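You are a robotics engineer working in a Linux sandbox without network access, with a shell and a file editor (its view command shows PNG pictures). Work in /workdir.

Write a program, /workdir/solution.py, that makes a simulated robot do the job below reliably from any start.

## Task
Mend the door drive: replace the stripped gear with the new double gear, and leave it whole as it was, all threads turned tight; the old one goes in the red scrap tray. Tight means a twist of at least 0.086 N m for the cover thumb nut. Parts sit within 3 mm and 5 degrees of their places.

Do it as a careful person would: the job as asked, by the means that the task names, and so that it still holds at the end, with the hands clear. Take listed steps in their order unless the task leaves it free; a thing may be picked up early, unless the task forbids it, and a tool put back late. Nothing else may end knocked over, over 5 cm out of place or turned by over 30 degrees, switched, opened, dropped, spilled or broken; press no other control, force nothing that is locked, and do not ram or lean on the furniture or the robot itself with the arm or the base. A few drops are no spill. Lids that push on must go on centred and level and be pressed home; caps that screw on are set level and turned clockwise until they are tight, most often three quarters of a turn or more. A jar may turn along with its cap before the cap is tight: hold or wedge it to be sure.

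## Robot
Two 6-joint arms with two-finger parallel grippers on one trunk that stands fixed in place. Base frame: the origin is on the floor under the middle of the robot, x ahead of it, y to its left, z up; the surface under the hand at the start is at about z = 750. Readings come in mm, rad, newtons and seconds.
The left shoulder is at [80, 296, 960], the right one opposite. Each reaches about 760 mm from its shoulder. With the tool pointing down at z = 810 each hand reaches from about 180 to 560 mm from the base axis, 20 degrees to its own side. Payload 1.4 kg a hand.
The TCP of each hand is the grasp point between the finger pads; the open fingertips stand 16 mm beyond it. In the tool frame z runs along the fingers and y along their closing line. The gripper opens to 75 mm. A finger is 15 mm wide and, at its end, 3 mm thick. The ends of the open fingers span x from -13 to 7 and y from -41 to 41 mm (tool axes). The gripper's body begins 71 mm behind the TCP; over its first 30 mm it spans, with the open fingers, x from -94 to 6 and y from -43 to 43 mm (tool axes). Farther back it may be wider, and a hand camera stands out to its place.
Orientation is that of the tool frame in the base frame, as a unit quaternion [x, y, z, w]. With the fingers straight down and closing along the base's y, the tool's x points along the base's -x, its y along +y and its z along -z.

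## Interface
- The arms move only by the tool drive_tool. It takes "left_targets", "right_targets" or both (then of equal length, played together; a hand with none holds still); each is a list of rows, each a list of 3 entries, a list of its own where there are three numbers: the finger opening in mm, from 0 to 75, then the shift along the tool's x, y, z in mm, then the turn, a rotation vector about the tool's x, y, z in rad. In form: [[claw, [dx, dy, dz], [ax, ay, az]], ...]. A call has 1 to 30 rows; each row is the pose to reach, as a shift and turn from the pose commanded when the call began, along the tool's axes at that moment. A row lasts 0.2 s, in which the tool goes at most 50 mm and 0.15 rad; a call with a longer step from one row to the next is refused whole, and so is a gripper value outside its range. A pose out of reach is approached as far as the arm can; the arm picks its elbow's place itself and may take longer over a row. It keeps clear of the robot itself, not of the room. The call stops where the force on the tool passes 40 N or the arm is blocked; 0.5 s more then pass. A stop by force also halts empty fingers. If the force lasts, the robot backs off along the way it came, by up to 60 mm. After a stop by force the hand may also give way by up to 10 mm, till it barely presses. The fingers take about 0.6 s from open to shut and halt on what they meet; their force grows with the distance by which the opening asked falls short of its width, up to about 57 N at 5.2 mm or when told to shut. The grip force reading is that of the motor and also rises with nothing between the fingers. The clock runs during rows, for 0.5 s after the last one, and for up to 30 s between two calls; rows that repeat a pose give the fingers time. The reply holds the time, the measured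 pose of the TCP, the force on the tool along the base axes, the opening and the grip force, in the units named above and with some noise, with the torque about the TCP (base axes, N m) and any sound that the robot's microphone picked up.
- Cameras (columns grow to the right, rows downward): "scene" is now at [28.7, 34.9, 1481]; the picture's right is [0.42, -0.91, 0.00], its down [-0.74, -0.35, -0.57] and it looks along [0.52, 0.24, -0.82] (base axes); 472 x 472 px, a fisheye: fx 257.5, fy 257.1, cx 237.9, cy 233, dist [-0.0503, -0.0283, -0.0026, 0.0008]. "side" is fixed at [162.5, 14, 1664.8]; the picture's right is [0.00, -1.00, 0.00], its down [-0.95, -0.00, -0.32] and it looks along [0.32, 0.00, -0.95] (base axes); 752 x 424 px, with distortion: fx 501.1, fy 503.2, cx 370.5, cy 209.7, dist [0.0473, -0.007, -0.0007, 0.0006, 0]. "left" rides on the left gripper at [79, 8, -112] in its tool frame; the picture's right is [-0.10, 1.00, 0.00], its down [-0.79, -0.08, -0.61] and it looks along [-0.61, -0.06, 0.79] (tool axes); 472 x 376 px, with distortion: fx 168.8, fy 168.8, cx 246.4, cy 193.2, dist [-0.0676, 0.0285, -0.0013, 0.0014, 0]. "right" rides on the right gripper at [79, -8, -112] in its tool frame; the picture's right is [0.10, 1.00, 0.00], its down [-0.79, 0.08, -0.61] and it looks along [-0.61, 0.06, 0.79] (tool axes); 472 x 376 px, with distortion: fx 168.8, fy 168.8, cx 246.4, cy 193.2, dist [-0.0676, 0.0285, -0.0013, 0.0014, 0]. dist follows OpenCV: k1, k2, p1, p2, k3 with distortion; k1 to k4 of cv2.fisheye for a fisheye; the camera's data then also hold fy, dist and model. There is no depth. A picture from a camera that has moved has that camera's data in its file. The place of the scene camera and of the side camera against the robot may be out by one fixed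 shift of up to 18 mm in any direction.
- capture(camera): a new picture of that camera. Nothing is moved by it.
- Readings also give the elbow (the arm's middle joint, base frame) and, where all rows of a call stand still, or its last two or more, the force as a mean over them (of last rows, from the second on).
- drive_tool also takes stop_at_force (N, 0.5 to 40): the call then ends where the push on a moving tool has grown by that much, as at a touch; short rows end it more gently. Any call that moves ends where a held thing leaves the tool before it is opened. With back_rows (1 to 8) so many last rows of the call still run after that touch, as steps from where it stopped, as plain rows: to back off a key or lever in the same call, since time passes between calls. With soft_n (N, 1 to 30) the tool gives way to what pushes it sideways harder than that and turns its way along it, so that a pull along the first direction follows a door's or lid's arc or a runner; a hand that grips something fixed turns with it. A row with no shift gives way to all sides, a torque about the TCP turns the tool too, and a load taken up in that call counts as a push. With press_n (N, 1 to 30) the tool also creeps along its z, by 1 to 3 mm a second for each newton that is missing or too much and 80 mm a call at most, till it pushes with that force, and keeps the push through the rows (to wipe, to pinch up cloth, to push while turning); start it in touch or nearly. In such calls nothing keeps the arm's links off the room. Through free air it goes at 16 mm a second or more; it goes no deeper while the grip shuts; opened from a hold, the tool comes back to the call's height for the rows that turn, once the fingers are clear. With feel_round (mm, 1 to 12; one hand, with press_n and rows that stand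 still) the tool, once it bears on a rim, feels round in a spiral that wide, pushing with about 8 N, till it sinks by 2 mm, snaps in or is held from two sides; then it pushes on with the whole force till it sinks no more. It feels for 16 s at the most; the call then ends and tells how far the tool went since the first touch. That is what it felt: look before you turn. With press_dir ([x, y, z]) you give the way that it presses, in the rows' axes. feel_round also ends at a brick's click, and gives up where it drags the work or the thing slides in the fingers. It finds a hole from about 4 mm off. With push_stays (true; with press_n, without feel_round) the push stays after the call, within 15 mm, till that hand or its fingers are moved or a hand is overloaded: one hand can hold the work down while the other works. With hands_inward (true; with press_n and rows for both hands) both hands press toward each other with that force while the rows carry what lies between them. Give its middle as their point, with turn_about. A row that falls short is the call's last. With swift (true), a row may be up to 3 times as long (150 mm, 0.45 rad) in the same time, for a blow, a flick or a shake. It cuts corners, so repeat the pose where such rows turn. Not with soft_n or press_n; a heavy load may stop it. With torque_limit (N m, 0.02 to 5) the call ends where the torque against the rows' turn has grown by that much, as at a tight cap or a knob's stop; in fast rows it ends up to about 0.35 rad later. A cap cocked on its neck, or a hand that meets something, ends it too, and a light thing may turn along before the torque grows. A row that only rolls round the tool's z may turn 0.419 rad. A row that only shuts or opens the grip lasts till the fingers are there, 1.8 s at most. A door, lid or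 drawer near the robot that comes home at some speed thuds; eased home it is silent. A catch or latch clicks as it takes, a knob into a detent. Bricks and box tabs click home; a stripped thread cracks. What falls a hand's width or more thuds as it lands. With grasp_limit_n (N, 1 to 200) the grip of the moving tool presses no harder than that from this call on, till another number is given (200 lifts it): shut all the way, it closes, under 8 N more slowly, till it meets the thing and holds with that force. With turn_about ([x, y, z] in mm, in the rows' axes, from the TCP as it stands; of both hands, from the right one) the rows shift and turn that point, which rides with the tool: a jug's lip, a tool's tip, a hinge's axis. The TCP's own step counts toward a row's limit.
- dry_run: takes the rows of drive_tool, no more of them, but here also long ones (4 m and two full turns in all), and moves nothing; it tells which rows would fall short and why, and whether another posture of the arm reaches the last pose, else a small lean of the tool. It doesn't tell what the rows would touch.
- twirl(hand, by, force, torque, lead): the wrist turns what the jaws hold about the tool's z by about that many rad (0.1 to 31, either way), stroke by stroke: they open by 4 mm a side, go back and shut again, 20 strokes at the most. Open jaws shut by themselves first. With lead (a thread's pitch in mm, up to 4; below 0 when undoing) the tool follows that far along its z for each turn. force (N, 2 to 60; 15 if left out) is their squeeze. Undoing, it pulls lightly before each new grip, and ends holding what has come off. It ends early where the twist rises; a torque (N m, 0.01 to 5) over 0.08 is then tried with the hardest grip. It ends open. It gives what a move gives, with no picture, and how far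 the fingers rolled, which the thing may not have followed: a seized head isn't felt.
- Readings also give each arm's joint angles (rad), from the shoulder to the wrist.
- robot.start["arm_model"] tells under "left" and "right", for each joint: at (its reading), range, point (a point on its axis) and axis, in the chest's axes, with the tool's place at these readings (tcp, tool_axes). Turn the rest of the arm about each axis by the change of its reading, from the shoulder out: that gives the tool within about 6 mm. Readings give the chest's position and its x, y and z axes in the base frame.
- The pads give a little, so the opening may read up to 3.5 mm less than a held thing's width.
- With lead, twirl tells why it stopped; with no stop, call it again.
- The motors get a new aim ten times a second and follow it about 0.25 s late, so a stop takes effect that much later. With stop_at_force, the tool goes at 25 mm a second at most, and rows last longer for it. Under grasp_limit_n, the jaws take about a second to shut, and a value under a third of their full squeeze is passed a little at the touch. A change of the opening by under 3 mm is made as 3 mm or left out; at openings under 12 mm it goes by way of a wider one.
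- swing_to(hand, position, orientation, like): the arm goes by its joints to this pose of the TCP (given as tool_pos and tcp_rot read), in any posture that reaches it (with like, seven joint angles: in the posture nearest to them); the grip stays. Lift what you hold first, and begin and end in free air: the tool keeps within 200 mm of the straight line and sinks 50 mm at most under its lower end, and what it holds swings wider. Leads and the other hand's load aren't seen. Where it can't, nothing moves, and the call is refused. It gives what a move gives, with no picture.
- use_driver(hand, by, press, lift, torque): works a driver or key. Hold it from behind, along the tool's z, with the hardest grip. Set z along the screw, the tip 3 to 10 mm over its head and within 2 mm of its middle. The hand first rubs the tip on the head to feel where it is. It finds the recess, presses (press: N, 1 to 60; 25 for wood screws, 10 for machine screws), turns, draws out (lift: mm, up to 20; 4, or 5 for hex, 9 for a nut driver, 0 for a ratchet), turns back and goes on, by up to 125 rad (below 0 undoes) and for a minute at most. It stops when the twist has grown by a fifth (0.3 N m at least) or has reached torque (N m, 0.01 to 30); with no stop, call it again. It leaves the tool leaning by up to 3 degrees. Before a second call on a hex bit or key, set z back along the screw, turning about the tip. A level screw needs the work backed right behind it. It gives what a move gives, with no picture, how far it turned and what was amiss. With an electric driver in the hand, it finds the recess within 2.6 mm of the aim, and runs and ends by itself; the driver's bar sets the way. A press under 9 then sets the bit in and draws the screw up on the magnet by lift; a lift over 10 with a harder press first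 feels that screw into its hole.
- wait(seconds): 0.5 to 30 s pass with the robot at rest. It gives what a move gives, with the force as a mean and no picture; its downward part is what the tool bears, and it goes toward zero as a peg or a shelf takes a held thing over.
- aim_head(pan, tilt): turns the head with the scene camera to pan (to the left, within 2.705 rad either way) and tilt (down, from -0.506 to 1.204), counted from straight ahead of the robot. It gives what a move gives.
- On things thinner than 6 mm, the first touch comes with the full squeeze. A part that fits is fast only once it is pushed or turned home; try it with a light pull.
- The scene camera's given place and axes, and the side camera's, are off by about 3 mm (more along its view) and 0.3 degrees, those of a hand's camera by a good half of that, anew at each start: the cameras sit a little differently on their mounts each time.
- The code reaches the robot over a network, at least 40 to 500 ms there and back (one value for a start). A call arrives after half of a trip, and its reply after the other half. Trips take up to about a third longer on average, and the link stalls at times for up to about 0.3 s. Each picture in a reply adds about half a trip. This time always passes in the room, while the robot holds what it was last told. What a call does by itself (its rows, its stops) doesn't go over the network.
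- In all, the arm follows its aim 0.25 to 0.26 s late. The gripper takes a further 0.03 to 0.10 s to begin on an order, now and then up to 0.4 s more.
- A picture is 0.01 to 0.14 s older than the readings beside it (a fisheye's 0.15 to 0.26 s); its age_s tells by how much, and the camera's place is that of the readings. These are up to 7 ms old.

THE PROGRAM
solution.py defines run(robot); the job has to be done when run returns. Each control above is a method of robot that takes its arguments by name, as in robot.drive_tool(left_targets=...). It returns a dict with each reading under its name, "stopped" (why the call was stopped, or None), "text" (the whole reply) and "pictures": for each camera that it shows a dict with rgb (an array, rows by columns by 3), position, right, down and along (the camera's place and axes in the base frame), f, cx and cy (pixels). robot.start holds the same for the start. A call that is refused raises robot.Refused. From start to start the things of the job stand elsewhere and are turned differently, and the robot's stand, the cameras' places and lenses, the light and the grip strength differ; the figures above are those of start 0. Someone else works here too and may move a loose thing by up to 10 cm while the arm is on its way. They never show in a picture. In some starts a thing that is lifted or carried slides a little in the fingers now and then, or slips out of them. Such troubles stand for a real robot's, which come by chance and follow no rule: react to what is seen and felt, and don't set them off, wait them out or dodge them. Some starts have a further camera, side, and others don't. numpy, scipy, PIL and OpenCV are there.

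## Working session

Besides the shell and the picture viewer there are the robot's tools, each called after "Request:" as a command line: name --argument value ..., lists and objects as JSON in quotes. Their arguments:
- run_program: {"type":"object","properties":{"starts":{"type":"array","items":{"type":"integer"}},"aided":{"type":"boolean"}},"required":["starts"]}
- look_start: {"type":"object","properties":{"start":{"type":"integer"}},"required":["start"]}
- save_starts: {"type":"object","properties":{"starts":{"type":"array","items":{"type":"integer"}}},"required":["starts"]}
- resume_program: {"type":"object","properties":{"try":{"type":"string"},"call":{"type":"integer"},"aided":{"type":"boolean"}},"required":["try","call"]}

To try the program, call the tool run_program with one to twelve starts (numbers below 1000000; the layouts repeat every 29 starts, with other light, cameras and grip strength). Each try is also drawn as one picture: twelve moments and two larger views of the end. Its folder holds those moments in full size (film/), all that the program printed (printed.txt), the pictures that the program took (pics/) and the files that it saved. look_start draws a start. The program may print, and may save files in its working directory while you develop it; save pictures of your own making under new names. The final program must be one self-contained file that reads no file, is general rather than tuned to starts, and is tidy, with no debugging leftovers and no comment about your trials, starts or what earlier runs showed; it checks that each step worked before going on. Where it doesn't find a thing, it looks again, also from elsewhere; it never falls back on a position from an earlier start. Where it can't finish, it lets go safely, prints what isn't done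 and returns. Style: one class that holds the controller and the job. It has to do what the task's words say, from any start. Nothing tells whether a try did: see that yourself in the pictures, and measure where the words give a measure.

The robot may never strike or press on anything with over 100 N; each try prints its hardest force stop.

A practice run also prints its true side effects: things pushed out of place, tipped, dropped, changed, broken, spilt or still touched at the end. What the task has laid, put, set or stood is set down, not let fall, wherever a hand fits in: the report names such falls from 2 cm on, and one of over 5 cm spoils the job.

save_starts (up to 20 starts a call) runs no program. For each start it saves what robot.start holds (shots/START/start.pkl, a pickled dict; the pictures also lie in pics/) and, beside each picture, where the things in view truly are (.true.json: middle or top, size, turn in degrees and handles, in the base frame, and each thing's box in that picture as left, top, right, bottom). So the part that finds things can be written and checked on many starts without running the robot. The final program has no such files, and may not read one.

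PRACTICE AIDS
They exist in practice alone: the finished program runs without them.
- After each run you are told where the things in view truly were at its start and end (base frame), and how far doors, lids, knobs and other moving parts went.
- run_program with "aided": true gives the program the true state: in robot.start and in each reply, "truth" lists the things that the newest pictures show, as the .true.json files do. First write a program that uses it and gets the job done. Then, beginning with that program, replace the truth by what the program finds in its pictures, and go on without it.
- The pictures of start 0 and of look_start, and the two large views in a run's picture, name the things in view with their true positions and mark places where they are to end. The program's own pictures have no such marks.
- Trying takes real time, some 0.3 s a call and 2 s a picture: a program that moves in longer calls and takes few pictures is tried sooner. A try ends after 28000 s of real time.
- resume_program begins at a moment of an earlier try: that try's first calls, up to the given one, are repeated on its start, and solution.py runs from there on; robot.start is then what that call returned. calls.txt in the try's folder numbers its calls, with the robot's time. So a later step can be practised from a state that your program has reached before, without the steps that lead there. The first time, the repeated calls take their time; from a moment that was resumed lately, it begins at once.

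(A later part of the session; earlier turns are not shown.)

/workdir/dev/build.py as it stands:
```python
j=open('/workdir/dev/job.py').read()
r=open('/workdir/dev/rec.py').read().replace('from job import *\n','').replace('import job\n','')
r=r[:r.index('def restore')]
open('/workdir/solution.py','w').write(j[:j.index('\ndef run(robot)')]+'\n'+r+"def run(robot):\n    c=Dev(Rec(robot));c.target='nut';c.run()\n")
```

```bash
cd /workdir/dev; sed -n 420,860p job.py
```

```text
            return 0
        local = (points - thing.p) @ thing.R

        def residual(x):
            thing.p, thing.R = p + x[:3], spin(x[3]) @ R
            return ((project(view, local @ thing.R.T + thing.p) - e) * n).sum(1)

        stiffness = [1e-3, 1e-3, firmness if near and reach < 8 else 1e6, 1e9 if thing.radius else 1]
        x, r = fit(residual, x, [1e-2, 1e-2, 1e-2, 1e-4], stiffness, scale)
    if near and thing.name == "cover":
        centre_on_bore(view, thing)
    good = n[np.abs(r) < 1.2]
    sought = max(len(edges), max(least, 0.45 * thing.girth) / step)
    return len(good) / sought if np.linalg.eigvalsh(good.T @ good)[0] > 1.5 else 0


def shade(view, thing):
    """How a round thing looks beside the board: tan, light or dark."""
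    top, colours = thing.faces[0][:, 2].max(), []
    for radius in (0.7 * thing.radius, thing.radius + 6):
        pixels = project(view, drum(radius, top, top) + thing.p)
        pixels = pixels[in_sight(view, pixels)]
        if not len(pixels):
            return None
        colours.append(sample(view.log, pixels))
    board = np.median(colours[1], 0)
    red, _, blue = np.median(colours[0], 0) - board
    return "tan" if red - blue > 0.55 else "light" if np.percentile(colours[0][:, 1], 85) > board[1] else "dark"


def round_guesses(view, thing, others):
    """Places on the board where a patch of a round thing's size lies."""
    step, top = 2.0, thing.faces[0][:, 2].max()
    points, plain, seen = plan(view, "plain", np.arange(-330, 331, step), np.arange(-160, 161, step), top)
    seen &= clearance(view.p, points, THINGS["board"]["shape"][0]) < -3
    for solid in (solid for other in others for solid in placed(other)):
        seen &= clearance(view.p, points, solid) > 2
    reach = np.arange(-40, 41, step)
    away = np.hypot(*np.meshgrid(reach, reach))
    zones = away < 0.8 * thing.radius, (away > thing.radius + 3) & (away < thing.radius + 11)

    def mean(image, zone):
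        count = cv2.filter2D(seen.astype(float), -1, zone.astype(float))
        return cv2.filter2D(image * seen.astype(float), -1, zone.astype(float)) / np.maximum(count, 0.4 * zone.sum())

    score = (mean(plain, zones[0]) + mean(1 - plain, zones[1]) - 1) * (np.abs(points[..., :2]) < [296, 124]).all(-1)
    for _ in range(8):
        best = np.unravel_index(score.argmax(), score.shape)
        if score[best] < 0.35:
            break
        yield points[best] * [1, 1, 0], thing.R
        score[np.linalg.norm(points - points[best], axis=-1) < 2 * thing.radius] = 0


def box_guesses(view, thing, base):
    """The place and turn of the largest patch of a thing's colour over the board."""
    z = base + 0.7 * thing.shape[0][:, 2].max()
    points, colour, _ = plan(view, thing.colour, np.arange(-310, 311, 2), np.arange(-140, 131, 2), z)
    patches = cv2.morphologyEx((colour > 0.5).astype(np.uint8), cv2.MORPH_OPEN, np.ones((5, 5), np.uint8))
    count, labels, stats, _ = cv2.connectedComponentsWithStats(patches)
    for label in 1 + np.argsort(-stats[1:, cv2.CC_STAT_AREA])[:2]:
        (x, y), (a, b), angle = cv2.minAreaRect(points[labels == label, :2].astype(np.float32))
        yaw = wrap(np.radians(angle) + (a < b) * np.pi / 2, np.pi)
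        for turned in (yaw, wrap(yaw + np.pi / 2, np.pi)):
            yield np.array([x, y, base]), spin(turned)


def find_board(view):
    """The place and turn of the light green oblong ahead of the robot, and the share of it that is seen."""
    step, best = 6.0, (-1, None, None)
    points, green, _ = plan(view, "green", np.arange(-100, 1100, step), np.arange(-700, 700, step), 0)
    light = sample(view.log[..., 0] + view.log[..., 1], project(view, points))
    if (green > 0.8).sum() < 500:
        return best
    green = green * ((light - np.median(light[green > 0.8]) + 1.3) / 0.6).clip(0, 1)
    grid = np.stack(np.meshgrid(*[np.arange(-360, 361, step)] * 2), -1)
    for yaw in np.radians(np.arange(-180, 0, 1.5)):
        outside = (np.abs(grid @ spin(yaw)[:2, :2]) - [300, 128]).max(-1)
        kernel = np.select([outside < 0, outside < 40], [1.0, -1.0], 0)
        score = cv2.filter2D(green, -1, kernel, borderType=cv2.BORDER_CONSTANT) / kernel.clip(0).sum()
        if score.max() > best[0]:
            best = score.max(), points[np.unravel_index(score.argmax(), score.shape)], spin(yaw)
    return best


def landmarks(view, things):
    """The outlines of the board and of the drive, each with the colour inside it."""
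    for name, step in (("board", 8), ("drive", 3.5)):
        others = [thing for thing in things if thing.name not in (name, "board")]
        thing = next(thing for thing in things if thing.name == name)
        yield thing, outline(view, thing, others, step)


def rough_turn(view, things):
    """The turn of the view that brings the landmarks about onto their outlines."""
    sides = []
    for thing, edges in landmarks(view, things):
        outward = np.cross(edges[:, 1], UP)
        outward *= np.linalg.norm(edges[:, :1] - view.p, axis=-1) / (np.linalg.norm(outward, axis=1)[:, None] + 1e-9)
        pairs = np.stack([edges[:, 0] - 0.03 * outward, edges[:, 0] + 0.03 * outward], 1)
        sides.append((pairs, cv2.GaussianBlur(getattr(view, thing.colour)[0], (0, 0), 2)))

    def score(vector):
        turned, total = SimpleNamespace(**dict(vars(view), R=turn(vector) @ view.R)), 0
        for pairs, inside in sides:
            u = project(turned, pairs)
            i = u[in_sight(view, u).all(1)].round().astype(int)
            total += (inside[i[:, 0, 1], i[:, 0, 0]] - inside[i[:, 1, 1], i[:, 1, 0]]).sum()
        return total

    steps = np.arange(-0.18, 0.19, 0.03)
    return max(lattice(steps, steps, steps[2:-2:2]) @ view.R.T, key=score)


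def fit_view(view, things, doubt, drive_play, first_turn=(0, 0, 0)):
    """Fit the view's pose, and the drive's on the board, to the landmarks.

    Gives the shares of all landmarks and of the drive's that agree.
    """
    drive = next(thing for thing in things if thing.name == "drive")
    p, R, centre, axes, x = view.p, view.R, drive.p, drive.R, np.r_[0.0, 0, 0, first_turn, 0, 0, 0]
    stiffness = np.r_[np.repeat([0.04, 2500], 3) / doubt ** 2, np.array([0.5, 0.5, 5e3]) / drive_play ** 2]
    view.R = turn(first_turn) @ R
    for reach, scale in ((12, 4), (7, 2), (4, 1), (2, 0.4), (2, 0.3)):
        marks = list(landmarks(view, things))
        found = [find_edges(view, edges, thing.colour, reach) for thing, edges in marks]
        if sum(len(points) for points, _, _ in found) < 25:
            return 0, 0
        (fixed, _, _), (points, _, _) = found
        e, n = (np.concatenate([part[i] for part in found]) for i in (1, 2))
        local = (points - drive.p) @ drive.R

        def residual(x):
            view.p, view.R = p + x[:3], turn(x[3:6]) @ R
            drive.p, drive.R = centre + [x[6], x[7], 0], spin(x[8]) @ axes
            return ((project(view, np.vstack([fixed, local @ drive.R.T + drive.p])) - e) * n).sum(1)

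        x, r = fit(residual, x, [1e-2] * 3 + [1e-4] * 3 + [1e-2, 1e-2, 1e-4], stiffness, scale)
    good = np.abs(r) < 0.7
    sought = [len(edges) for _, edges in marks]
    return good.sum() / sum(sought), good[len(fixed):].sum() / sought[1] if sought[1] > 15 else 1


def find_thing(view, thing, others, anywhere=True, firmness=0.1):
    """Find a loose thing on the board, first where it is thought to be; it stays there if it isn't found."""
    before = thing.p, thing.R

    def guesses():
        if before[0] is not None:
            yield before
        if anywhere:
            yield from round_guesses(view, thing, others) if thing.radius else box_guesses(view, thing, 0)

    def looks_right():
        in_place = before[0] is not None and np.linalg.norm((thing.p - before[0])[:2]) < 10
        return in_place or not thing.radius or shade(view, thing) in thing.shades

    for thing.p, thing.R in guesses():
        if (fit_thing(view, thing, others if thing.radius else [], firmness, 55 if anywhere else 25) > 0.65
                and (np.abs(thing.p) < [300, 128, 14]).all() and all(gap(thing.p, other) > 5 for other in others)
                and looks_right()):
            return True
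    thing.p, thing.R = before
    return False


# ---------------------------------------------------------------- the robot and its job

class Mender:
    def __init__(self, robot):
        self.robot = robot
        self.origin, self.frame = BOARD_TOP * UP, np.eye(3)
        self.things = {name: make_thing(name) for name in THINGS}
        self.board, self.drive, self.tray = (self.things[name] for name in ("board", "drive", "tray"))
        self.cover, self.nut, self.output_gear, self.old_gear, self.new_gear = (
            self.things[name] for name in ("cover", "nut", "output gear", "old gear", "new gear"))
        self.body = SimpleNamespace(name="robot", shape=BODY, p=np.zeros(3), R=np.eye(3))
        self.left, self.right = self.make_arm("left", 1), self.make_arm("right", -1)
        self.head, self.turns = None, 0.0
        self.take_readings(robot.start)
        for arm in (self.left, self.right):
            arm.aim = arm.q

    def make_arm(self, hand, side):
        start = self.robot.start
        model, camera = start["arm_model"][hand], make_view(start["pictures"][hand])
        chest, origin = np.array(start["chest axes"]).T, start["chest position"] - self.origin
        axes = np.array(model["axis"])[JOINTS] @ chest.T
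        tool = Rotation.from_quat(start[hand + "_tcp_rot"]).as_matrix()
        zero, limits = np.array(model["at"])[JOINTS], np.array(model["range"])[JOINTS].T + [[0.04], [-0.04]]
        limits[0, 2] = LEAST_ELBOW
        arm = SimpleNamespace(
            name=hand, zero=zero, limits=limits, points=np.array(model["point"])[JOINTS] @ chest.T + origin,
            axes=axes / np.linalg.norm(axes, axis=1, keepdims=True), tcp=chest @ model["tcp"] + origin,
            tool=Rotation.from_matrix(chest @ np.array(model["tool_axes"]).T).as_matrix(),
            eye=tool.T @ (camera.p - start[hand + "_tool_pos"]), eye_axes=tool.T @ camera.R,
            postures=np.zeros((0, 6)), offsets=np.zeros((0, 6)), bend_weights=np.zeros((0, 6)),
            bend_mean=np.zeros(6), bend_rest=np.zeros(6), bend_at=zero,
            body=self.body, grasp=np.array([0, 0, 10.0]), claw=75.0, held=None)
        arm.park = posture(arm, np.array([230, 370 * side, 215.0]), hand_axes(0, LEANS[0]))[0]
        return arm

    def move_frame(self, p, R):
        """From here on, poses are in the frame that lies at (p, R) in the present one."""
        self.origin, self.frame = self.origin + self.frame @ p, self.frame @ R
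        self.body.p, self.body.R = (self.body.p - p) @ R, R.T @ self.body.R
        for arm in (self.left, self.right):
            arm.points, arm.tcp, arm.axes, arm.tool = (arm.points - p) @ R, (arm.tcp - p) @ R, arm.axes @ R, R.T @ arm.tool

    # ------------------------------------------------------------ where things are

    def known(self, *but):
        return [thing for thing in self.things.values() if thing.p is not None and not any(thing is b for b in but)]

    def seat(self, thing):
        return self.drive.p + self.drive.R @ thing.seat

    def carry_along(self):
        """Keep what is on the drive with the drive, and what is held with the hand."""
        for thing in self.things.values():
            if thing.mounted:
                thing.p, thing.R = self.seat(thing) + thing.rise * UP, self.drive.R
        for arm in (self.left, self.right):
            if arm.held:
                p, R = self.pose(arm)
                arm.held.p, arm.held.R = p + R @ arm.hold[0], R @ arm.hold[1]

    def room(self, p, R, opening, load=None, but=(), floor=-99):
        """How far a hand at (p, R), with the points of its load, stays from the things, the leaflet and a floor."""
        points = hand_points(opening) if load is None else np.vstack([hand_points(opening), load])
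        points = points @ R.T + p
        behind = 0.8 * (140 + 0.7 * points[:, 2] - points[:, 1]).min()
        return min([behind, points[:, 2].min() - floor] + [gap(points, thing) for thing in self.known(*but)])

    # ------------------------------------------------------------ moving

    def take_readings(self, reply):
        for arm in (self.left, self.right):
            p = (reply[arm.name + "_tool_pos"] - self.origin) @ self.frame
            R = self.frame.T @ Rotation.from_quat(reply[arm.name + "_tcp_rot"]).as_matrix()
            arm.q = inverse(arm, p, R, np.array(reply[arm.name + "_joint angles"])[JOINTS])[0]
            arm.opening = reply[arm.name + "_opening"]
            arm.support = reply[arm.name + "_contact_force"][2]
            arm.twist = -R[:, 2] @ self.frame.T @ reply[arm.name + "_ft_torque"]
        self.carry_along()

    def pose(self, arm):
        return true_pose(arm, arm.q)

    def send(self, arm, aims, **options):
        """Play joint aims as rows; gives why that was stopped, or None."""
        rows, last = [], arm.aim
        for aim in aims:
            (a, A, _), (b, B, _) = forward(arm, last), forward(arm, aim)
            count = int(max(np.linalg.norm(b - a) / 42, np.linalg.norm(turn_of(B @ A.T)) / 0.146)) + 1
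            rows, last = rows + list(np.linspace(last, aim, count + 1)[1:]), aim
        for first in range(0, len(rows), 30):
            p0, R0, _ = forward(arm, arm.aim)
            targets = [[float(arm.claw), (R0.T @ (p - p0)).tolist(), turn_of(R0.T @ R).tolist()]
                       for p, R, _ in (forward(arm, row) for row in rows[first:first + 30])]
            reply = self.robot.drive_tool(**{arm.name + "_targets": targets}, **options)
            self.take_readings(reply)
            arm.aim = arm.q if reply["stopped"] else rows[first:first + 30][-1]
            if "out of reach" in reply["text"]:
                arm.aim = arm.q + np.clip(arm.aim - arm.q, -JOINT_FRICTION, JOINT_FRICTION)
            if arm.held and (arm.opening < 0.5 * arm.held.width or "left the tool" in reply["text"]):
                self.lose(arm)
            if reply["stopped"]:
                return reply["stopped"]
        return None

    def lose(self, arm):
        """The held thing has left the fingers: from over its shaft it has gone down that, else it is anywhere."""
        thing = arm.held
        thing.mounted = bool(np.linalg.norm((thing.p - self.seat(thing))[:2]) < 7)
        thing.p = None
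        self.let_go(arm, thing.claw)
        raise Dropped(f"the {thing.name} slipped out of the fingers")

    def follow(self, arm, postures, **options):
        """Take the joints through the postures, each aimed ahead by as much as its friction holds it back."""
        q, lead, aims = arm.q, arm.aim - arm.q, []
        for goal in postures:
            lead = np.clip(lead + (goal - q) * JOINT_FRICTION / 0.001, -JOINT_FRICTION, JOINT_FRICTION)
            q = goal
            aims.append(goal + lead)
        return self.send(arm, aims + aims[-1:], **options)

    def path(self, arm, q, poses, elbow=0.0):
        postures = []
        for p, R in poses:
            q = solve(arm, p, R, q, elbow=elbow)[0]
            postures.append(q)
        return postures

    def line(self, arm, q, p, R, step, elbow=0.0):
        """Postures from q along a straight way to (p, R), slowing towards its end."""
        a, A = true_pose(arm, q)
        swing = turn_of(R @ A.T)
        count = int(1.4 * max(np.linalg.norm(p - a) / step, np.linalg.norm(swing) / 0.1)) + 1
        shares = np.sin(np.linspace(0, np.pi / 2, count + 1)[1:])
        return self.path(arm, q, [(a + s * (p - a), turn(s * swing) @ A) for s in shares], elbow)

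    def move(self, arm, p, R, step=7.0):
        return self.follow(arm, self.line(arm, arm.q, p, R, step))

    def rise(self, arm, by):
        p, R = self.pose(arm)
        return self.move(arm, p + by * UP, R, 8.0)

    def way(self, arm, p, R, spare):
        """Postures along the lowest way to a pose that keeps so far clear of everything."""
        start, axes = self.pose(arm)
        load = None
        if arm.held:
            corners = np.concatenate(arm.held.shape)
            load = lattice(*(np.linspace(a, b, int((b - a) / 20) + 2) for a, b in zip(corners.min(0), corners.max(0))))
            load = load @ arm.hold[1].T + arm.hold[0]
        goal, floor = posture(arm, p, R)[0], 28 * (np.linalg.norm((p - start)[:2]) > 40)
        first, last = min(arm.q[2], EASY_ELBOW), min(goal[2], EASY_ELBOW)
        for height in np.arange(min(start[2], p[2]), 230, 8):
            up = self.line(arm, arm.q, np.r_[start[:2], height], axes, 15, first) if height > start[2] + 2 else []
            a = up[-1] if up else arm.q
            b = solve(arm, np.r_[p[:2], max(height, p[2])], R, goal, elbow=last)[0]
            count = int(max(np.linalg.norm(p - start) / 25, np.abs(b - a).max() / 0.1)) + 2
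            across = [a + (b - a) * s for s in (1 - np.cos(np.linspace(0, np.pi, count + 1))) / 2]
            if all(self.room(*true_pose(arm, q), max(arm.claw, arm.opening), load, [arm.held], floor) > spare
                   and off_body(arm, q) > 8 for q in across):
                break
        return up + across[1:] + (self.line(arm, b, p, R, 15, last) if height > p[2] + 2 else [])

    def travel(self, arm, p, R):
        """Go to a pose; after a stop, by a higher way."""
        for spare in (14, 45):
            stopped = self.follow(arm, self.way(arm, p, R, spare))
            if not stopped:
                return
        raise Trouble(f"the {arm.name} arm was stopped on its way: {stopped}")

    def park(self, arm):
        self.travel(arm, *true_pose(arm, arm.park))

    def squeeze(self, arm, force):
        arm.claw = 0
        self.send(arm, [arm.aim] * 3, grasp_limit_n=force)

    def let_go(self, arm, claw):
        arm.held, arm.claw = None, claw
        for _ in range(3):
            self.follow(arm, [arm.q])
            if arm.opening > claw - 5:
                break

    # ------------------------------------------------------------ looking

    def snap(self, arm):
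        """A hand picture, placed where the readings put it, with the gripper masked out."""
        view = make_view(self.robot.capture(camera=arm.name)["pictures"][arm.name])
        p, R = self.pose(arm)
        view.p, view.R = p + R @ arm.eye, R @ arm.eye_axes
        finger = np.array([[-14, -2, 19], [9, -2, 19], [-14, 6, 19], [9, 6, 19], [9, -2, -20], [9, 18, -20],
                           [9, -3, -68], [9, 33, -68], [-70, -3, -68]]) + [0, arm.opening / 2, 0]
        for side in (-1, 1):
            mask_out(view, p + (finger * [1, side, 1]) @ R.T)
        view.free[int(project(view, p + R @ [6, 0, -60])[1]):] = 0
        return view

    def place_view(self, arm, view):
        """Fit a hand picture to the landmarks, from where the readings put it or else from a wide search."""
        start, things = (view.p, view.R, self.drive.p, self.drive.R), self.known() + [self.body]
        for doubt, play, enough in [(1, 0.4, 0.62), (3, 3, 0.45)] if len(arm.postures) else [(25, 8, 0.45)]:
            first_turn = rough_turn(view, things) if doubt > 1 else np.zeros(3)
            view.share, view.drive_share = fit_view(view, things, doubt, play, first_turn)
            if view.share > enough and view.drive_share > 0.3:
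                return True
            view.p, view.R, self.drive.p, self.drive.R = start
        return False

    def look(self, arm, in_touch=False):
        """A hand picture; if it can be placed, it corrects what is known of the hand's pose and the drive's."""
        view = self.snap(arm)
        view.placed = self.place_view(arm, view)
        if view.placed:
            R = view.R @ arm.eye_axes.T
            p = view.p - R @ arm.eye
            if not len(self.left.postures) + len(self.right.postures):
                self.move_frame(self.pose(arm)[0] - p, np.eye(3))
            learn_bend(arm, p, R, not in_touch)
            self.carry_along()
        return view

    def spot(self, view, thing, anywhere=True, firmness=0.1):
        return find_thing(view, thing, self.known(thing, self.board) + [self.body], anywhere, firmness)

    def head_view(self):
        view = make_view(self.robot.capture(camera="scene")["pictures"]["scene"])
        view.p, view.R = self.head or (view.p - self.origin, view.R)
        return view

    def find_work(self):
        """With both arms out of the way, find the board, and on it the drive, the tray and the new gear."""
        for arm in (self.right, self.left):
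            self.follow(arm, self.line(arm, arm.q, *true_pose(arm, arm.park), 40))
        for pan, tilt in ((0.1, 1.0), (0.5, 0.9), (-0.4, 0.9)):
            self.robot.aim_head(pan=pan, tilt=tilt)
            view = self.head_view()
            share, p, R = find_board(view)
            if share < 0.4:
                continue
            view.p, view.R = (view.p - p) @ R, R.T @ view.R
            for self.cover.p, self.cover.R in box_guesses(view, self.cover, self.cover.seat[2]):
                if fit_thing(view, self.cover, []) > 0.55:
                    self.move_frame(p, R)
                    self.board.p, self.drive.p, self.drive.R = np.zeros(3), self.cover.p * [1, 1, 0], self.cover.R
                    for thing in (self.things["works"], self.old_gear, self.output_gear, self.cover, self.nut):
                        thing.mounted = True
                    self.carry_along()
                    fit_view(view, self.known(), 2, 8)
                    self.carry_along()
                    self.head = view.p, view.R
                    self.spot(view, self.tray)
                    self.spot(view, self.new_gear)
                    return
        raise Trouble("the door drive was not found")

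    def overlook(self, arm, place, height=135):
        """Take a hand picture from well above a place; None if that is out of reach."""
        point = np.r_[place[:2], height]
        ahead = radial(arm, point)
        for lean in LEANS:
            R = hand_axes(np.clip(0, ahead - 1.2, ahead + 1.2) if 0.2 < lean < 0.4 else ahead, lean)
            if reaches(arm, point - R @ arm.grasp, R, 0.15):
                self.travel(arm, point - R @ arm.grasp, R)
                return self.look(arm)
        return None

    def search(self, arm, thing):
        """Look for a loose thing with the head camera and then from above all parts of the board."""
        self.park(arm)
        if self.spot(self.head_view(), thing):
            view = self.overlook(arm, thing.p, 100)
```

```bash
cd /workdir/dev; sed -n 860,1180p job.py
```

```text
            view = self.overlook(arm, thing.p, 100)
            if not view or self.spot(view, thing):
                return
        for place in [(x, y) for x in (-100, -200, 20, 140) for y in (50, -50)]:
            view = self.overlook(arm, place, 100)
            if view and self.spot(view, thing):
                return
        thing.p = None
        raise Trouble(f"the {thing.name} was not found")

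    def take_stock(self):
        """See with the head camera whether a loose thing has been moved."""
        view = self.head_view()
        for thing in (self.tray, self.cover, self.new_gear, self.old_gear, self.output_gear, self.nut):
            if thing.mounted or thing is self.left.held or thing is self.right.held:
                continue
            if (thing.p is None or not thing.radius
                    or sample(view.plain[0], project(view, drum(4, 5, 10) + thing.p * [1, 1, 0])).mean() < 0.15):
                self.spot(view, thing)

    # ------------------------------------------------------------ taking and setting down

    def grip_pose(self, arm, thing, R, above=0.0):
        return thing.p + (thing.grip + above) * UP - R @ arm.grasp, R

    def carry_pose(self, arm, p, yaw):
        """The tool's pose that has the held thing upright at p."""
        R = spin(yaw) @ arm.hold[1].T
        return p - R @ arm.hold[0], R

    def hidden(self, arm, thing, R):
        """Whether the robot's own base hides a thing from the hand that comes to grip it."""
        eye = self.grip_pose(arm, thing, R)[0] + R @ arm.eye
        return clearance(eye, np.concatenate(placed(thing)), placed(self.body)[0]).min() < 5

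    def choose_grip(self, arm, thing, blind=False):
        """Tool axes for a grip that is in reach and in sight and has room, or None; with the thing's lean if it can."""
        ahead = radial(arm, thing.p)
        headings = [yaw_of(thing.R)]
        if thing.radius and not thing.mounted:
            wish = np.clip(yaw_of(self.drive.R), ahead - 1.4, ahead + 1.4) if arm is self.left else ahead
            headings = [wish] + sorted(ahead + np.arange(-1.6, 1.7, 0.2), key=lambda heading: abs(heading - wish))
        but = [thing] + ([other for other in self.known() if other.mounted] + [self.drive]) * thing.mounted
        for lean in sorted(LEANS, key=lambda lean: lean < thing.lean):
            for heading in headings:
                p, R = self.grip_pose(arm, thing, hand_axes(heading, lean))
                if (self.room(p, R, thing.claw, but=but + [self.board]) > 5 and (blind or not self.hidden(arm, thing, R))
                        and all(reaches(arm, p + z * UP, R, 0.04 if thing.mounted else 0.15) for z in (0, 30))):
                    return R
        return None

    def close_in(self, arm, thing, R):
        """Bring the open fingers round a thing in stages, with a look at each; False if it isn't there."""
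        top = max(STUD_TOP * thing.mounted, np.concatenate(placed(thing))[:, 2].max())
        first, hidden = top + 22 - thing.p[2] - thing.grip, self.hidden(arm, thing, R)
        arm.claw = thing.claw
        self.travel(arm, *self.grip_pose(arm, thing, R, first))
        for stage, above in enumerate((11, 0, 0, 0, 0)):
            before = thing.p
            if thing.mounted or hidden:
                seen = self.look(arm).placed or stage > 0 or hidden
            elif stage:
                seen = self.spot(self.snap(arm), thing, anywhere=False, firmness=0.1 * stage ** 2) or stage > 1
            else:
                seen = self.spot(self.look(arm), thing)
                thing.p = thing.p if seen else None
            if not seen or np.linalg.norm((thing.p - before)[:2]) > 20:
                if stage:
                    self.rise(arm, first)
                return False
            if not thing.radius:
                R = spin(wrap(yaw_of(thing.R) - heading_of(R), np.pi)) @ R
            p = self.grip_pose(arm, thing, R, above - thing.dip * (not thing.mounted))[0]
            if not above and np.linalg.norm(p - self.pose(arm)[0]) < 2.8:
                break
            self.move(arm, p, R, 6.0)
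        return True

    def centre_line(self, arm, thing):
        """A gripped part is on its shaft: learn from that where, in the pictures, the fingers' middle lies."""
        p, R = self.pose(arm)
        if abs(wrap(heading_of(R) - yaw_of(self.drive.R))) < 0.5 or thing is self.nut:
            shaft = np.r_[self.seat(thing)[:2], thing.p[2] + thing.grip]
            arm.grasp[1] += 0.5 * (R[:, 1] @ (shaft - p) - arm.grasp[1])

    def grasp(self, arm, thing):
        """Shut the fingers on a thing and measure how they hold it; False if they don't."""
        self.squeeze(arm, thing.squeeze)
        if abs(arm.opening - thing.width) > 2.5:
            self.let_go(arm, thing.claw)
            return False

        def between_fingers():
            thing.p = thing.p - R[:, 1] * [1, 1, 0] * (R[:, 1] @ (thing.p + thing.grip * UP - p - R @ arm.grasp))

        if thing.mounted and self.look(arm, in_touch=True).placed:
            self.centre_line(arm, thing)
        p, R = self.pose(arm)
        if not thing.mounted:
            between_fingers()
            thing.R = spin(heading_of(R))
            self.spot(self.snap(arm), thing, anywhere=False, firmness=0.3)
            between_fingers()
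        axes = turn(np.cross(UP, -R[2, 1] * R[:, 1])) @ spin(heading_of(R))
        arm.held, arm.hold, thing.mounted = thing, (R.T @ (thing.p - p), R.T @ axes), False
        return True

    def pick(self, arm, thing, blind=False):
        """Grip a thing where it lies; one that is on the drive is also drawn off its shaft."""
        misses = 0
        for _ in range(7):
            if thing.p is None or blind:
                self.search(arm, thing)
            R, mounted = self.choose_grip(arm, thing, blind), thing.mounted
            if R is None:
                raise OutOfReach(f"the {arm.name} hand can't get at the {thing.name}")
            if not self.close_in(arm, thing, R):
                continue
            if self.grasp(arm, thing):
                return self.draw_off(arm) if mounted else None
            self.rise(arm, 35)
            misses += 1
            if misses == 3:
                thing.mounted, thing.p = False, None
        raise Trouble(f"the {thing.name} could not be gripped")

    def fetch(self, arm, thing):
        """Pick a thing; where the hand can't see it or can't get at it, it is first brought to a better place."""
        try:
            self.pick(arm, thing)
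        except OutOfReach:
            helper = arm
            if self.choose_grip(arm, thing, blind=True) is None:
                helper = self.right if arm is self.left else self.left
                self.park(arm)
            self.pick(helper, thing, blind=True)
            self.lay_aside(helper, HAND_OVER_PLACE, arm)
            if helper is not arm:
                self.park(helper)
            self.pick(arm, thing)

    def place_fits(self, arm, place, yaw, spacing, for_arm):
        """Whether the hand can set its part down there, and whether another one, if asked, can then get it."""
        thing = arm.held
        p, R = self.carry_pose(arm, place, yaw)
        if self.room(p, R, thing.claw, but=[thing, self.board]) < spacing / 2:
            return False
        if not (reaches(arm, p + 25 * UP, R) and reaches(arm, p, R)):
            return False
        thing.p, thing.R = place, spin(yaw)
        grip = self.choose_grip(for_arm, thing) if for_arm else R
        self.carry_along()
        return grip is not None and (for_arm is not self.left or abs(lean_of(grip) - thing.lean) < 0.05)

    def free_place(self, arm, wish, for_arm=None):
        """A clear place on the board near `wish`, and a turn, for the held thing."""
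        thing = arm.held
        self.take_stock()
        half = np.concatenate(thing.shape).max(0)
        footprint = lattice(np.linspace(-half[0], half[0], 7), np.linspace(-half[1], half[1], 4), [0])
        places = lattice(np.arange(half[0] - 280, 281 - half[0], 10), np.arange(half[1] - 106, 111 - half[1], 10), [0])
        places = [place for place in sorted(places, key=lambda place: np.linalg.norm(place[:2] - wish))
                  if all(np.linalg.norm((place - a.points[0])[:2]) < 560 for a in (arm, for_arm or arm))]
        gaps = [min(gap(place + footprint, other) for other in self.known(thing, self.board)) for place in places]
        for spacing in (30, 20, 12):
            for place in (place for place, free in zip(places, gaps) if free > spacing):
                ahead = radial(arm, place)
                yaw = np.clip(0, ahead - 1.4, ahead + 1.4) if thing.radius else 0
                if self.place_fits(arm, place, yaw, spacing, for_arm):
                    return place, yaw
        raise Trouble(f"there is no clear place for the {thing.name}")

    def set_down(self, arm, place, yaw, claw=None):
        """Lower the held thing step by step until it stands, let go of it and rise."""
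        thing = arm.held
        for above in np.arange(6, -19, -4):
            self.move(arm, *self.carry_pose(arm, place + above * UP, yaw), 5.0)
            if thing.p[2] > place[2] + above + 4.5 or arm.support > 7:
                break
        thing.p, thing.R = np.r_[thing.p[:2], place[2]], spin(yaw_of(thing.R))
        self.let_go(arm, claw or thing.claw)
        self.rise(arm, 32)

    def lay_aside(self, arm, wish, for_arm=None):
        thing = arm.held
        place, yaw = self.free_place(arm, self.drive.p[:2] + wish, for_arm)
        self.travel(arm, *self.carry_pose(arm, place + 22 * UP, yaw))
        self.look(arm)
        self.set_down(arm, place, yaw)
        if not self.spot(self.look(arm), thing):
            self.search(arm, thing)

    # ------------------------------------------------------------ the drive's parts

    def draw_off(self, arm):
        """Lift the held part straight up off its shaft."""
        thing = arm.held
        for _ in range(3):
            clear = np.r_[self.seat(thing)[:2], max(thing.perch, STUD_TOP * (not thing.radius)) + 12]
            self.move(arm, *self.carry_pose(arm, clear, yaw_of(thing.R)), 5.0)
            self.look(arm)
            if thing.p[2] > clear[2] - 8:
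                return
        raise Trouble(f"the {thing.name} does not come off")

    def press_on(self, arm, down):
        """Press the held part down in small steps of the joints for as long as it gives."""
        thing, height = arm.held, np.inf
        while thing.perch - 8 < thing.p[2] < height - 0.8:
            height = thing.p[2]
            self.send(arm, [arm.aim + 3 * down] * 2)

    def gauge_hold(self, arm, share=1.0):
        """The held part rests on its shaft's tip: correct the hold by that; gives the change in the part's place.

        Whether the picture misled or the part has slid, one that hangs lower also hangs farther from the camera.
        """
        thing, (p, R) = arm.held, self.pose(arm)
        ray = thing.p + thing.faces[0][:, 2].max() * UP - p - R @ arm.eye
        shift = share * (thing.perch - thing.p[2]) * (UP + 0.75 * (share == 1) * ray * [1, 1, 0] / ray[2])
        arm.hold = arm.hold[0] + R.T @ shift, arm.hold[1]
        self.carry_along()
        return shift

    def thread_on(self, arm, yaw):
        """Get the held part's bore over its shaft: set it on the tip, see where it landed, hop and try again.

        It is first set down beside the bore, which tells how it hangs in the fingers. After that each hop goes to
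        the likeliest place of the bore that is left.
        """
        thing, best, chance, too_high = arm.held, np.array([-1.0, 3.3]), None, 0
        for above, go in ((24, self.travel), (10, self.move)):
            go(arm, *self.carry_pose(arm, np.r_[self.seat(thing)[:2] + best / 2, thing.perch + above], yaw))
            self.look(arm)
        offsets = lattice(*[np.arange(-5, 5.01, 0.1)] * 2, [0]).reshape(101, 101, 3)[..., :2]
        shaft = self.seat(thing)[:2]
        on_tip = solve(arm, *self.carry_pose(arm, np.r_[shaft, thing.perch], yaw), arm.q)[0]
        per_mm = np.linalg.inv(forward(arm, on_tip)[2])[:, :3]
        down = -per_mm[:, 2]
        lead = JOINT_FRICTION * np.r_[1, 1, np.sign(down[2:4]), 0, 0]
        trim = spin(radial(arm, thing.p))[:2, :2] @ [-1.2, -2]
        for attempt in range(28):
            q = on_tip + per_mm[:, :2] @ (self.seat(thing)[:2] - shaft + best + trim)
            up, land = q - lead - 7 * down - [0.008, 0, 0, 0, 0, 0], q + lead + 5 * down
            half = np.r_[land[0], (up[1:] + land[1:]) / 2]
            self.send(arm, [half, up, up, half, land])
            if chance is None or thing.p[2] < thing.perch - 0.8:
                self.press_on(arm, down)
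            self.look(arm, in_touch=True)
            depth, miss = thing.perch - thing.p[2], (thing.p - self.seat(thing))[:2]
            trim += (best - miss) * max(0.45, 1 / (1 + 0.5 * attempt))
            too_high = too_high + 1 if chance is not None and depth < -2.5 else 0
            if np.abs(trim).max() > 9 or too_high == 3:
                break
            if chance is None and miss[1] < 2.2:
                continue
            if chance is None:
                shift = self.gauge_hold(arm)
                on_tip = on_tip - per_mm @ shift
                away = np.linalg.norm(offsets / [np.hypot(0.75, 0.3 * shift[2]), 0.75], axis=-1)
                chance = np.exp(-0.5 * away ** 2) + 0.1 * np.exp(-0.5 * (away / 2.3) ** 2)
            elif depth > thing.sink:
                return np.linalg.norm(miss) < 6
            else:
                chance *= 1 - 0.85 * np.exp(-(np.linalg.norm(offsets - miss, axis=-1) / 0.7) ** 4)
                on_tip = on_tip - per_mm @ self.gauge_hold(arm, 0.0 if too_high else 0.6)
            best = offsets[np.unravel_index(cv2.GaussianBlur(chance, (0, 0), 5).argmax(), chance.shape)]
        self.rise(arm, 20)
        return False

    def centre_hold(self, arm):
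        """The held part is on its shaft: correct by that where it sits in the hand."""
        miss = (arm.held.p - self.seat(arm.held)) * [1, 1, 0]
        arm.hold = arm.hold[0] - self.pose(arm)[1].T @ miss, arm.hold[1]
        self.carry_along()
        self.centre_line(arm, arm.held)

    def work_home(self, arm, yaw):
        """Lower the held part along its shaft and work it to and fro until it drops onto its seat."""
        thing = arm.held
        play, twist, slack = (2.5, 0.07, 3) if thing.radius else (4, 0.015, 2)
        wiggles = [np.array(wiggle) * [play, play, twist] for wiggle in (
            (0, 0, 0), (0, 0, 2), (0, 0, -2), (1, 0, 0), (0, 1, 1), (-1, 0, 3), (0, -1, -1), (0, 0, -3), (0, 0, 0))]
        last = np.zeros(3)
        for wiggle in [last] * int(thing.p[2] > thing.seat[2] + 14) + wiggles:
            start, end = thing.p[2], max(thing.p[2] - 20, thing.seat[2] - 4)
            count = int(max((start - end) / 4, np.abs((wiggle - last) / [2, 2, 0.02]).max())) + 1
            poses = [self.carry_pose(arm, np.r_[self.seat(thing)[:2] + [x, y], z], yaw + turned)
                     for (x, y, turned), z in zip(np.linspace(last, wiggle, count + 1)[1:],
                                                  np.linspace(start, end, count + 1)[1:])]
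            self.follow(arm, self.path(arm, arm.q, poses))
            self.look(arm, in_touch=True)
            if thing.p[2] < thing.seat[2] + slack:
                return True
            last = wiggle
        return False

    def take_off(self, thing, wish, for_arm=None):
        for _ in range(4):
            try:
                self.fetch(self.left, thing)
                return self.lay_aside(self.left, wish, for_arm)
            except Dropped as trouble:
                print(trouble)
        raise Trouble(f"the {thing.name} could not be taken off")

    def reaches_shaft(self, arm, thing, R):
        """Whether the hand, with these axes, can take a part all the way down its shaft."""
        point = np.r_[self.seat(thing)[:2], thing.grip] - R @ arm.grasp
        return all(reaches(arm, point + z * UP, R, 0) for z in (thing.seat[2], thing.perch + 12))

    def fitting_lean(self, arm, thing, slack=0.04):
        """The least lean with which the hand gets a part to its shaft, even if it leans less by `slack`."""
        yaw = yaw_of(self.drive.R)
        return next((lean for lean in LEANS[:3] if self.reaches_shaft(arm, thing, hand_axes(yaw, lean - slack))), LEANS[3])

    def leave(self, arm):
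        """Let go of the held part where it is, on the drive."""
        arm.held.mounted = True
        self.let_go(arm, arm.held.claw)
```

```bash
cd /workdir/dev; sed -n 1180,1460p job.py
```

```text
    def put_on(self, thing, wish):
        """Fetch a part, thread it onto its shaft and work it home; the nut is left once its thread has caught."""
        arm, slack = self.left, 0.04
        for _ in range(7):
            try:
                thing.lean = self.fitting_lean(arm, thing, slack)
                self.fetch(arm, thing)
                yaw = yaw_of(self.drive.R)
                R = spin(yaw) @ arm.hold[1].T
                if not self.reaches_shaft(arm, thing, R):
                    slack += 0.06 * (lean_of(R) > thing.lean - 0.06)
                    thing.lean = self.fitting_lean(arm, thing, slack)
                elif lean_of(R) < max(MOST_LEAN, thing.lean + 0.06) and self.thread_on(arm, yaw):
                    if thing.radius:
                        self.centre_hold(arm)
                    if thing is self.nut and self.start_thread(arm):
                        return self.leave(arm)
                    if thing is not self.nut and self.work_home(arm, yaw):
                        self.leave(arm)
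                        return self.rise(arm, STUD_TOP + 22 - thing.p[2] - thing.grip)
                    self.draw_off(arm)
                self.lay_aside(arm, wish, arm)
            except Dropped as trouble:
                print(trouble)
                if thing is self.nut and thing.mounted and thing.rise < THREAD_LENGTH:
                    return None
        raise Trouble(f"the {thing.name} could not be fitted")

    def heading(self, arm):
        p, R = self.pose(arm)
        return radial(arm, p) + wrap(heading_of(R) - radial(arm, p))

    def stroke_range(self, arm):
        """The lean and the two headings between which the hand can go round the nut."""
        ahead = radial(arm, self.nut.p)
        for lean in LEANS:
            ends = []
            for way in (-1, 1):
                heading = ahead
                while abs(heading - ahead) < 1.85 and reaches(
                        arm, *self.grip_pose(arm, self.nut, hand_axes(heading + 0.1 * way, lean), 6)):
                    heading += 0.1 * way
                ends.append(heading)
            if ends[1] - ends[0] > 1.5:
                return lean, *ends
        raise Trouble("the hand can't go round the nut")

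    def swing(self, arm, lean, end):
        """With open fingers, go round the nut to another heading."""
        start = self.heading(arm)
        headings = np.linspace(start, end, int(abs(end - start) / 0.14) + 2)[1:]
        self.follow(arm, self.path(arm, arm.q, [self.grip_pose(arm, self.nut, hand_axes(h, lean)) for h in headings]))
        self.look(arm)

    def grip_nut(self, arm, lean, heading):
        self.swing(arm, lean, heading)
        for _ in range(3):
            for _ in range(2):
                p, R = self.grip_pose(arm, self.nut, hand_axes(heading, lean))
                if np.linalg.norm(p - self.pose(arm)[0]) > 2.8:
                    self.move(arm, p, R)
                    self.look(arm)
            if self.grasp(arm, self.nut):
                return
            self.look(arm)
        raise Trouble("the nut could not be gripped")

    def turn_nut(self, arm, end, push=0.0, step=0.14, **options):
        """Turn the held nut to another heading, following its thread; gives why that was stopped, or None."""
        nut, start = self.nut, self.heading(arm)
        headings = np.linspace(start, end, int(abs(end - start) / step) + 2)[1:]
        heights = nut.rise - push + THREAD_PITCH * (headings - start) / (2 * np.pi)
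        poses = [self.carry_pose(arm, self.seat(nut) + z * UP, h) for z, h in zip(heights, headings)]
        try:
            return self.follow(arm, self.path(arm, arm.q, poses), **options)
        finally:
            turns = (self.heading(arm) - start) / (2 * np.pi)
            self.turns += turns
            nut.rise = np.clip(nut.rise + THREAD_PITCH * turns, 0, THREAD_LENGTH)

    def nut_is_free(self, arm):
        """Pull lightly at the held nut; if it doesn't come, it is left on its thread."""
        p, R = self.pose(arm)
        self.rise(arm, 10)
        if self.pose(arm)[0][2] > p[2] + 2.5:
            self.rise(arm, 10)
            if self.pose(arm)[0][2] > p[2] + 6.5:
                return True
            self.move(arm, p - 3 * UP, R)
        return False

    def approach_nut(self, arm):
        """Bring the open fingers round the nut; gives the lean and the headings for the strokes."""
        views = (self.overlook(arm, self.drive.p - offset) for offset in ([60, 0, 0], [110, 40, 0], [20, 40, 0]))
        if not any(view and view.placed for view in views):
            raise Trouble("the hand camera doesn't find the drive")
        lean, first, last = self.stroke_range(arm)
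        heading = np.clip(0, first, last)
        if not any(self.close_in(arm, self.nut, hand_axes(heading, lean)) for _ in range(2)):
            raise Trouble("the hand camera doesn't find the nut")
        for share in (0.5, 1):
            self.swing(arm, lean, heading + share * (last - heading))
        return lean, first, last

    def unscrew_nut(self):
        arm, nut = self.left, self.nut
        lean, first, last = self.approach_nut(arm)
        while nut.mounted:
            if self.turns > 12:
                raise Trouble("the nut doesn't come off")
            self.grip_nut(arm, lean, first)
            try:
                self.turn_nut(arm, last)
                if self.nut_is_free(arm):
                    self.draw_off(arm)
                    self.lay_aside(arm, NUT_PLACE)
                else:
                    self.leave(arm)
            except Dropped as trouble:
                print(trouble)
        if nut.p is None:
            self.search(arm, nut)

    def start_thread(self, arm):
        """Give the held nut a first turn on its stud; gives whether the thread has caught."""
        turns, start = self.turns, max(self.heading(arm), self.stroke_range(arm)[1] + 1)
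        for end in (start, start - 1):
            self.turns, self.nut.rise = turns, THREAD_LENGTH
            self.turn_nut(arm, end, push=3)
        if not self.nut_is_free(arm):
            return True
        self.turns, self.nut.rise = turns, THREAD_LENGTH
        return False

    def tighten(self, arm, friction, end):
        """Turn on in small steps with the hardest grip; gives the highest twist that lasts."""
        twists = [0.0]
        while len(twists) < 3 or len(twists) < 10 and self.heading(arm) > end and max(twists[-4:]) > TWIST / 2:
            self.turn_nut(arm, self.heading(arm) - 0.1, push=1, step=0.03, grasp_limit_n=57)
            readings = [arm.twist]
            for _ in range(2):
                self.take_readings(self.robot.wait(seconds=0.5))
                readings.append(arm.twist)
            twists.append(np.mean(readings) - friction)
            if min(twists[-2:]) > FIRM_TWIST or twists[-1] > 1.4 * FIRM_TWIST:
                return twists[-1]
        return max(map(min, twists, twists[1:]))

    def run_nut_down(self, arm):
        """Turn the nut down, stroke by stroke; gives the twist that two grips have reached.

        That goes on until it is firm, or until many grips have found it tight and get no further.
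        """
        lean, last, first = self.stroke_range(arm)
        twists, frictions = [0.0] * 6, [0.06]
        while sorted(twists)[-2] < FIRM_TWIST and sorted(twists)[-6] < TWIST and self.turns > -4 and len(twists) < 60:
            self.grip_nut(arm, lean, first)
            friction, limit = np.median(frictions), TWIST if self.turns < 1.2 else 2.5 * TWIST
            try:
                if (twists[-1] > TWIST or self.turn_nut(arm, last + 0.3, push=3, torque_limit=limit)
                        or arm.twist > friction + 0.7 * limit):
                    twists.append(self.tighten(arm, friction, last + 0.1))
                else:
                    twists.append(0.0)
                    frictions.append(arm.twist)
                self.leave(arm)
            except Dropped as trouble:
                print(trouble)
                twists.append(0.0)
                self.nut.mounted = True
        self.rise(arm, 35)
        return sorted(twists)[-2]

    def screw_nut_on(self):
        undone, self.nut.rise = self.turns, THREAD_LENGTH
        self.put_on(self.nut, NUT_PLACE)
        twist = self.run_nut_down(self.left)
        print(f"The nut took {undone - self.turns:.1f} turns, against {undone:.1f} to undo it, and {twist:.2f} N m.")
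        if twist < TWIST:
            raise Trouble("the nut doesn't get tight")
        if self.turns > 1.5:
            raise Trouble("the nut jams before it is down")

    def lay_in_tray(self, arm):
        """Set the held gear down in the tray, leaning it as far as the arm's reach asks."""
        tray, (point, axes) = self.tray, arm.hold
        for _ in range(3):
            ahead = radial(arm, tray.p)
            place = tray.p + spin(ahead) @ [-10, 0, 3]
            for lean in LEANS[:5]:
                R = hand_axes(ahead, lean)
                lowest = ((np.concatenate(arm.held.shape) @ axes.T + point) @ R[2]).min()
                arm.hold = R.T @ np.r_[(R @ point)[:2], lowest], R.T @ spin(ahead)
                if reaches(arm, *self.carry_pose(arm, place + 36 * UP, ahead), 0.2):
                    break
            self.travel(arm, *self.carry_pose(arm, place + 36 * UP, ahead))
            before = tray.p
            if not self.spot(self.look(arm), tray):
                self.spot(self.head_view(), tray)
            if np.linalg.norm(tray.p - before) < 12:
                return self.set_down(arm, place + tray.p - before, ahead, 26)
        raise Trouble("the tray doesn't stay in its place")

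    def gear_in_tray(self):
        """Whether the head camera sees a patch of the gear's size inside the tray's red."""
        view, tray = self.head_view(), self.tray
        self.spot(view, tray)
        centres = lattice(np.arange(-27, 28, 3), np.arange(-21, 22, 3), [8]) @ tray.R.T + tray.p
        red = sample(view.red[0], project(view, centres[:, None] + drum(12, 0, 0))).mean(1)
        return red.min() < 0.3 < red.max()

    def scrap_old_gear(self):
        arm, gear, tray = self.right, self.old_gear, self.tray
        gear.lean = LEANS[1]
        self.park(self.left)
        self.take_stock()
        if tray.p is None:
            self.search(arm, tray)
        for _ in range(4):
            try:
                if gear.p is not None:
                    self.overlook(arm, gear.p, 110)
                self.fetch(arm, gear)
                self.lay_in_tray(arm)
            except Dropped as trouble:
                print(trouble)
            self.park(arm)
            if self.gear_in_tray():
                return
            gear.p = None
        raise Trouble("the old gear could not be put in the tray")

    # ------------------------------------------------------------ the job

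    def steps(self):
        return [
            ("find the drive", self.find_work),
            ("take off the nut", self.unscrew_nut),
            ("take off the cover", lambda: self.take_off(self.cover, COVER_PLACE)),
            ("take out the output gear", lambda: self.take_off(self.output_gear, GEAR_PLACE)),
            ("take out the stripped gear", lambda: self.take_off(self.old_gear, HAND_OVER_PLACE, self.right)),
            ("fit the new gear", lambda: self.put_on(self.new_gear, GEAR_PLACE)),
            ("fit the output gear", lambda: self.put_on(self.output_gear, GEAR_PLACE)),
            ("fit the cover", lambda: self.put_on(self.cover, COVER_PLACE)),
            ("screw the nut tight", self.screw_nut_on),
            ("put the stripped gear in the tray", self.scrap_old_gear),
        ]

    def put_away(self, arm):
        """Leave what is held on its seat if it is there, and else on the board."""
        if arm.held and np.linalg.norm(arm.held.p - self.seat(arm.held)) < 8:
            self.leave(arm)
        elif arm.held:
            self.lay_aside(arm, GEAR_PLACE)

    def give_up(self):
        """Set down what is held and take the hands clear."""
        for arm in (self.left, self.right):
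            for action in (self.put_away, self.park):
                try:
                    action(arm)
                except Exception as trouble:
                    print(trouble)

    def run(self):
        steps = self.steps()
        for number, (name, step) in enumerate(steps):
            try:
                step()
            except Exception as trouble:
                print(f"Stopped: {trouble}.")
                self.give_up()
                print("Not done: " + "; ".join(name for name, _ in steps[number:]) + ".")
                return
            print(f"Done: {name}.")


def run(robot):
    Mender(robot).run()
```

```bash
cd /workdir/dev; cp job.py snap/job_026.py; python build.py; wc -l ../solution.py; python -c "
import ast;ast.parse(open('/workdir/solution.py').read())
print([(s,s%29) for s in range(116,145)])"; cat t40.py | head -40
```

```text
1547 ../solution.py
[(116, 0), (117, 1), (118, 2), (119, 3), (120, 4), (121, 5), (122, 6), (123, 7), (124, 8), (125, 9), (126, 10), (127, 11), (128, 12), (129, 13), (130, 14), (131, 15), (132, 16), (133, 17), (134, 18), (135, 19), (136, 20), (137, 21), (138, 22), (139, 23), (140, 24), (141, 25), (142, 26), (143, 27), (144, 28)]
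import re,sys,glob,numpy as np
for run in sorted(sum([glob.glob(f'/workdir/runs/{r}_start*') for r in sys.argv[1:]],[])):
    L=open(run+'/log.txt').read()
    if '== screw the nut' not in L: continue
    L=L[L.index('== screw the nut'):].split('===== put')[0].split('\n')
    seq=[];cur=None;first=None
    for l in L:
        m=re.search(r' (grasp|thread_on) G .*nut est .* true \[(.*?)\] (-?\d+) tilt',l)
        if m:
            if m[1]=='thread_on': seq=[];cur=None;continue
            cur=dict(y=float(m[3]),hand=0,lag=[],tw=[],t=None);seq.append(cur)
        m=re.search(r'turn (\S+)>(\S+) got (\S+) tw (\S+) lag \[(.*?)\]',l)
        if m and cur:
            cur['hand']+=float(m[1])-float(m[3]);cur['lag'].append(-float(m[5].split()[-1]));cur['tw'].append(float(m[4]))
        if 'tighten' in l and cur: cur['t']=float(l.split()[-1])
        m=re.match(r'    nut \[.*?\] (-?\d+)',l)
        if m: seq.append(dict(y=float(m[1])))
    tot=0;out=[]
    for a,b in zip(seq,seq[1:]):
        h=np.degrees(a['hand']);d=(a['y']-b['y']-h+180)%360-180+h;tot+=d
        out.append('%d(h%d/n%d lag%d%s)'%(tot,h,d,max(a['lag']),'' if a['t'] is None else ' T%.2f'%a['t']))
    print(run[14:],' '.join(o for o in out if int(o.split('(')[0])>1950))
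```

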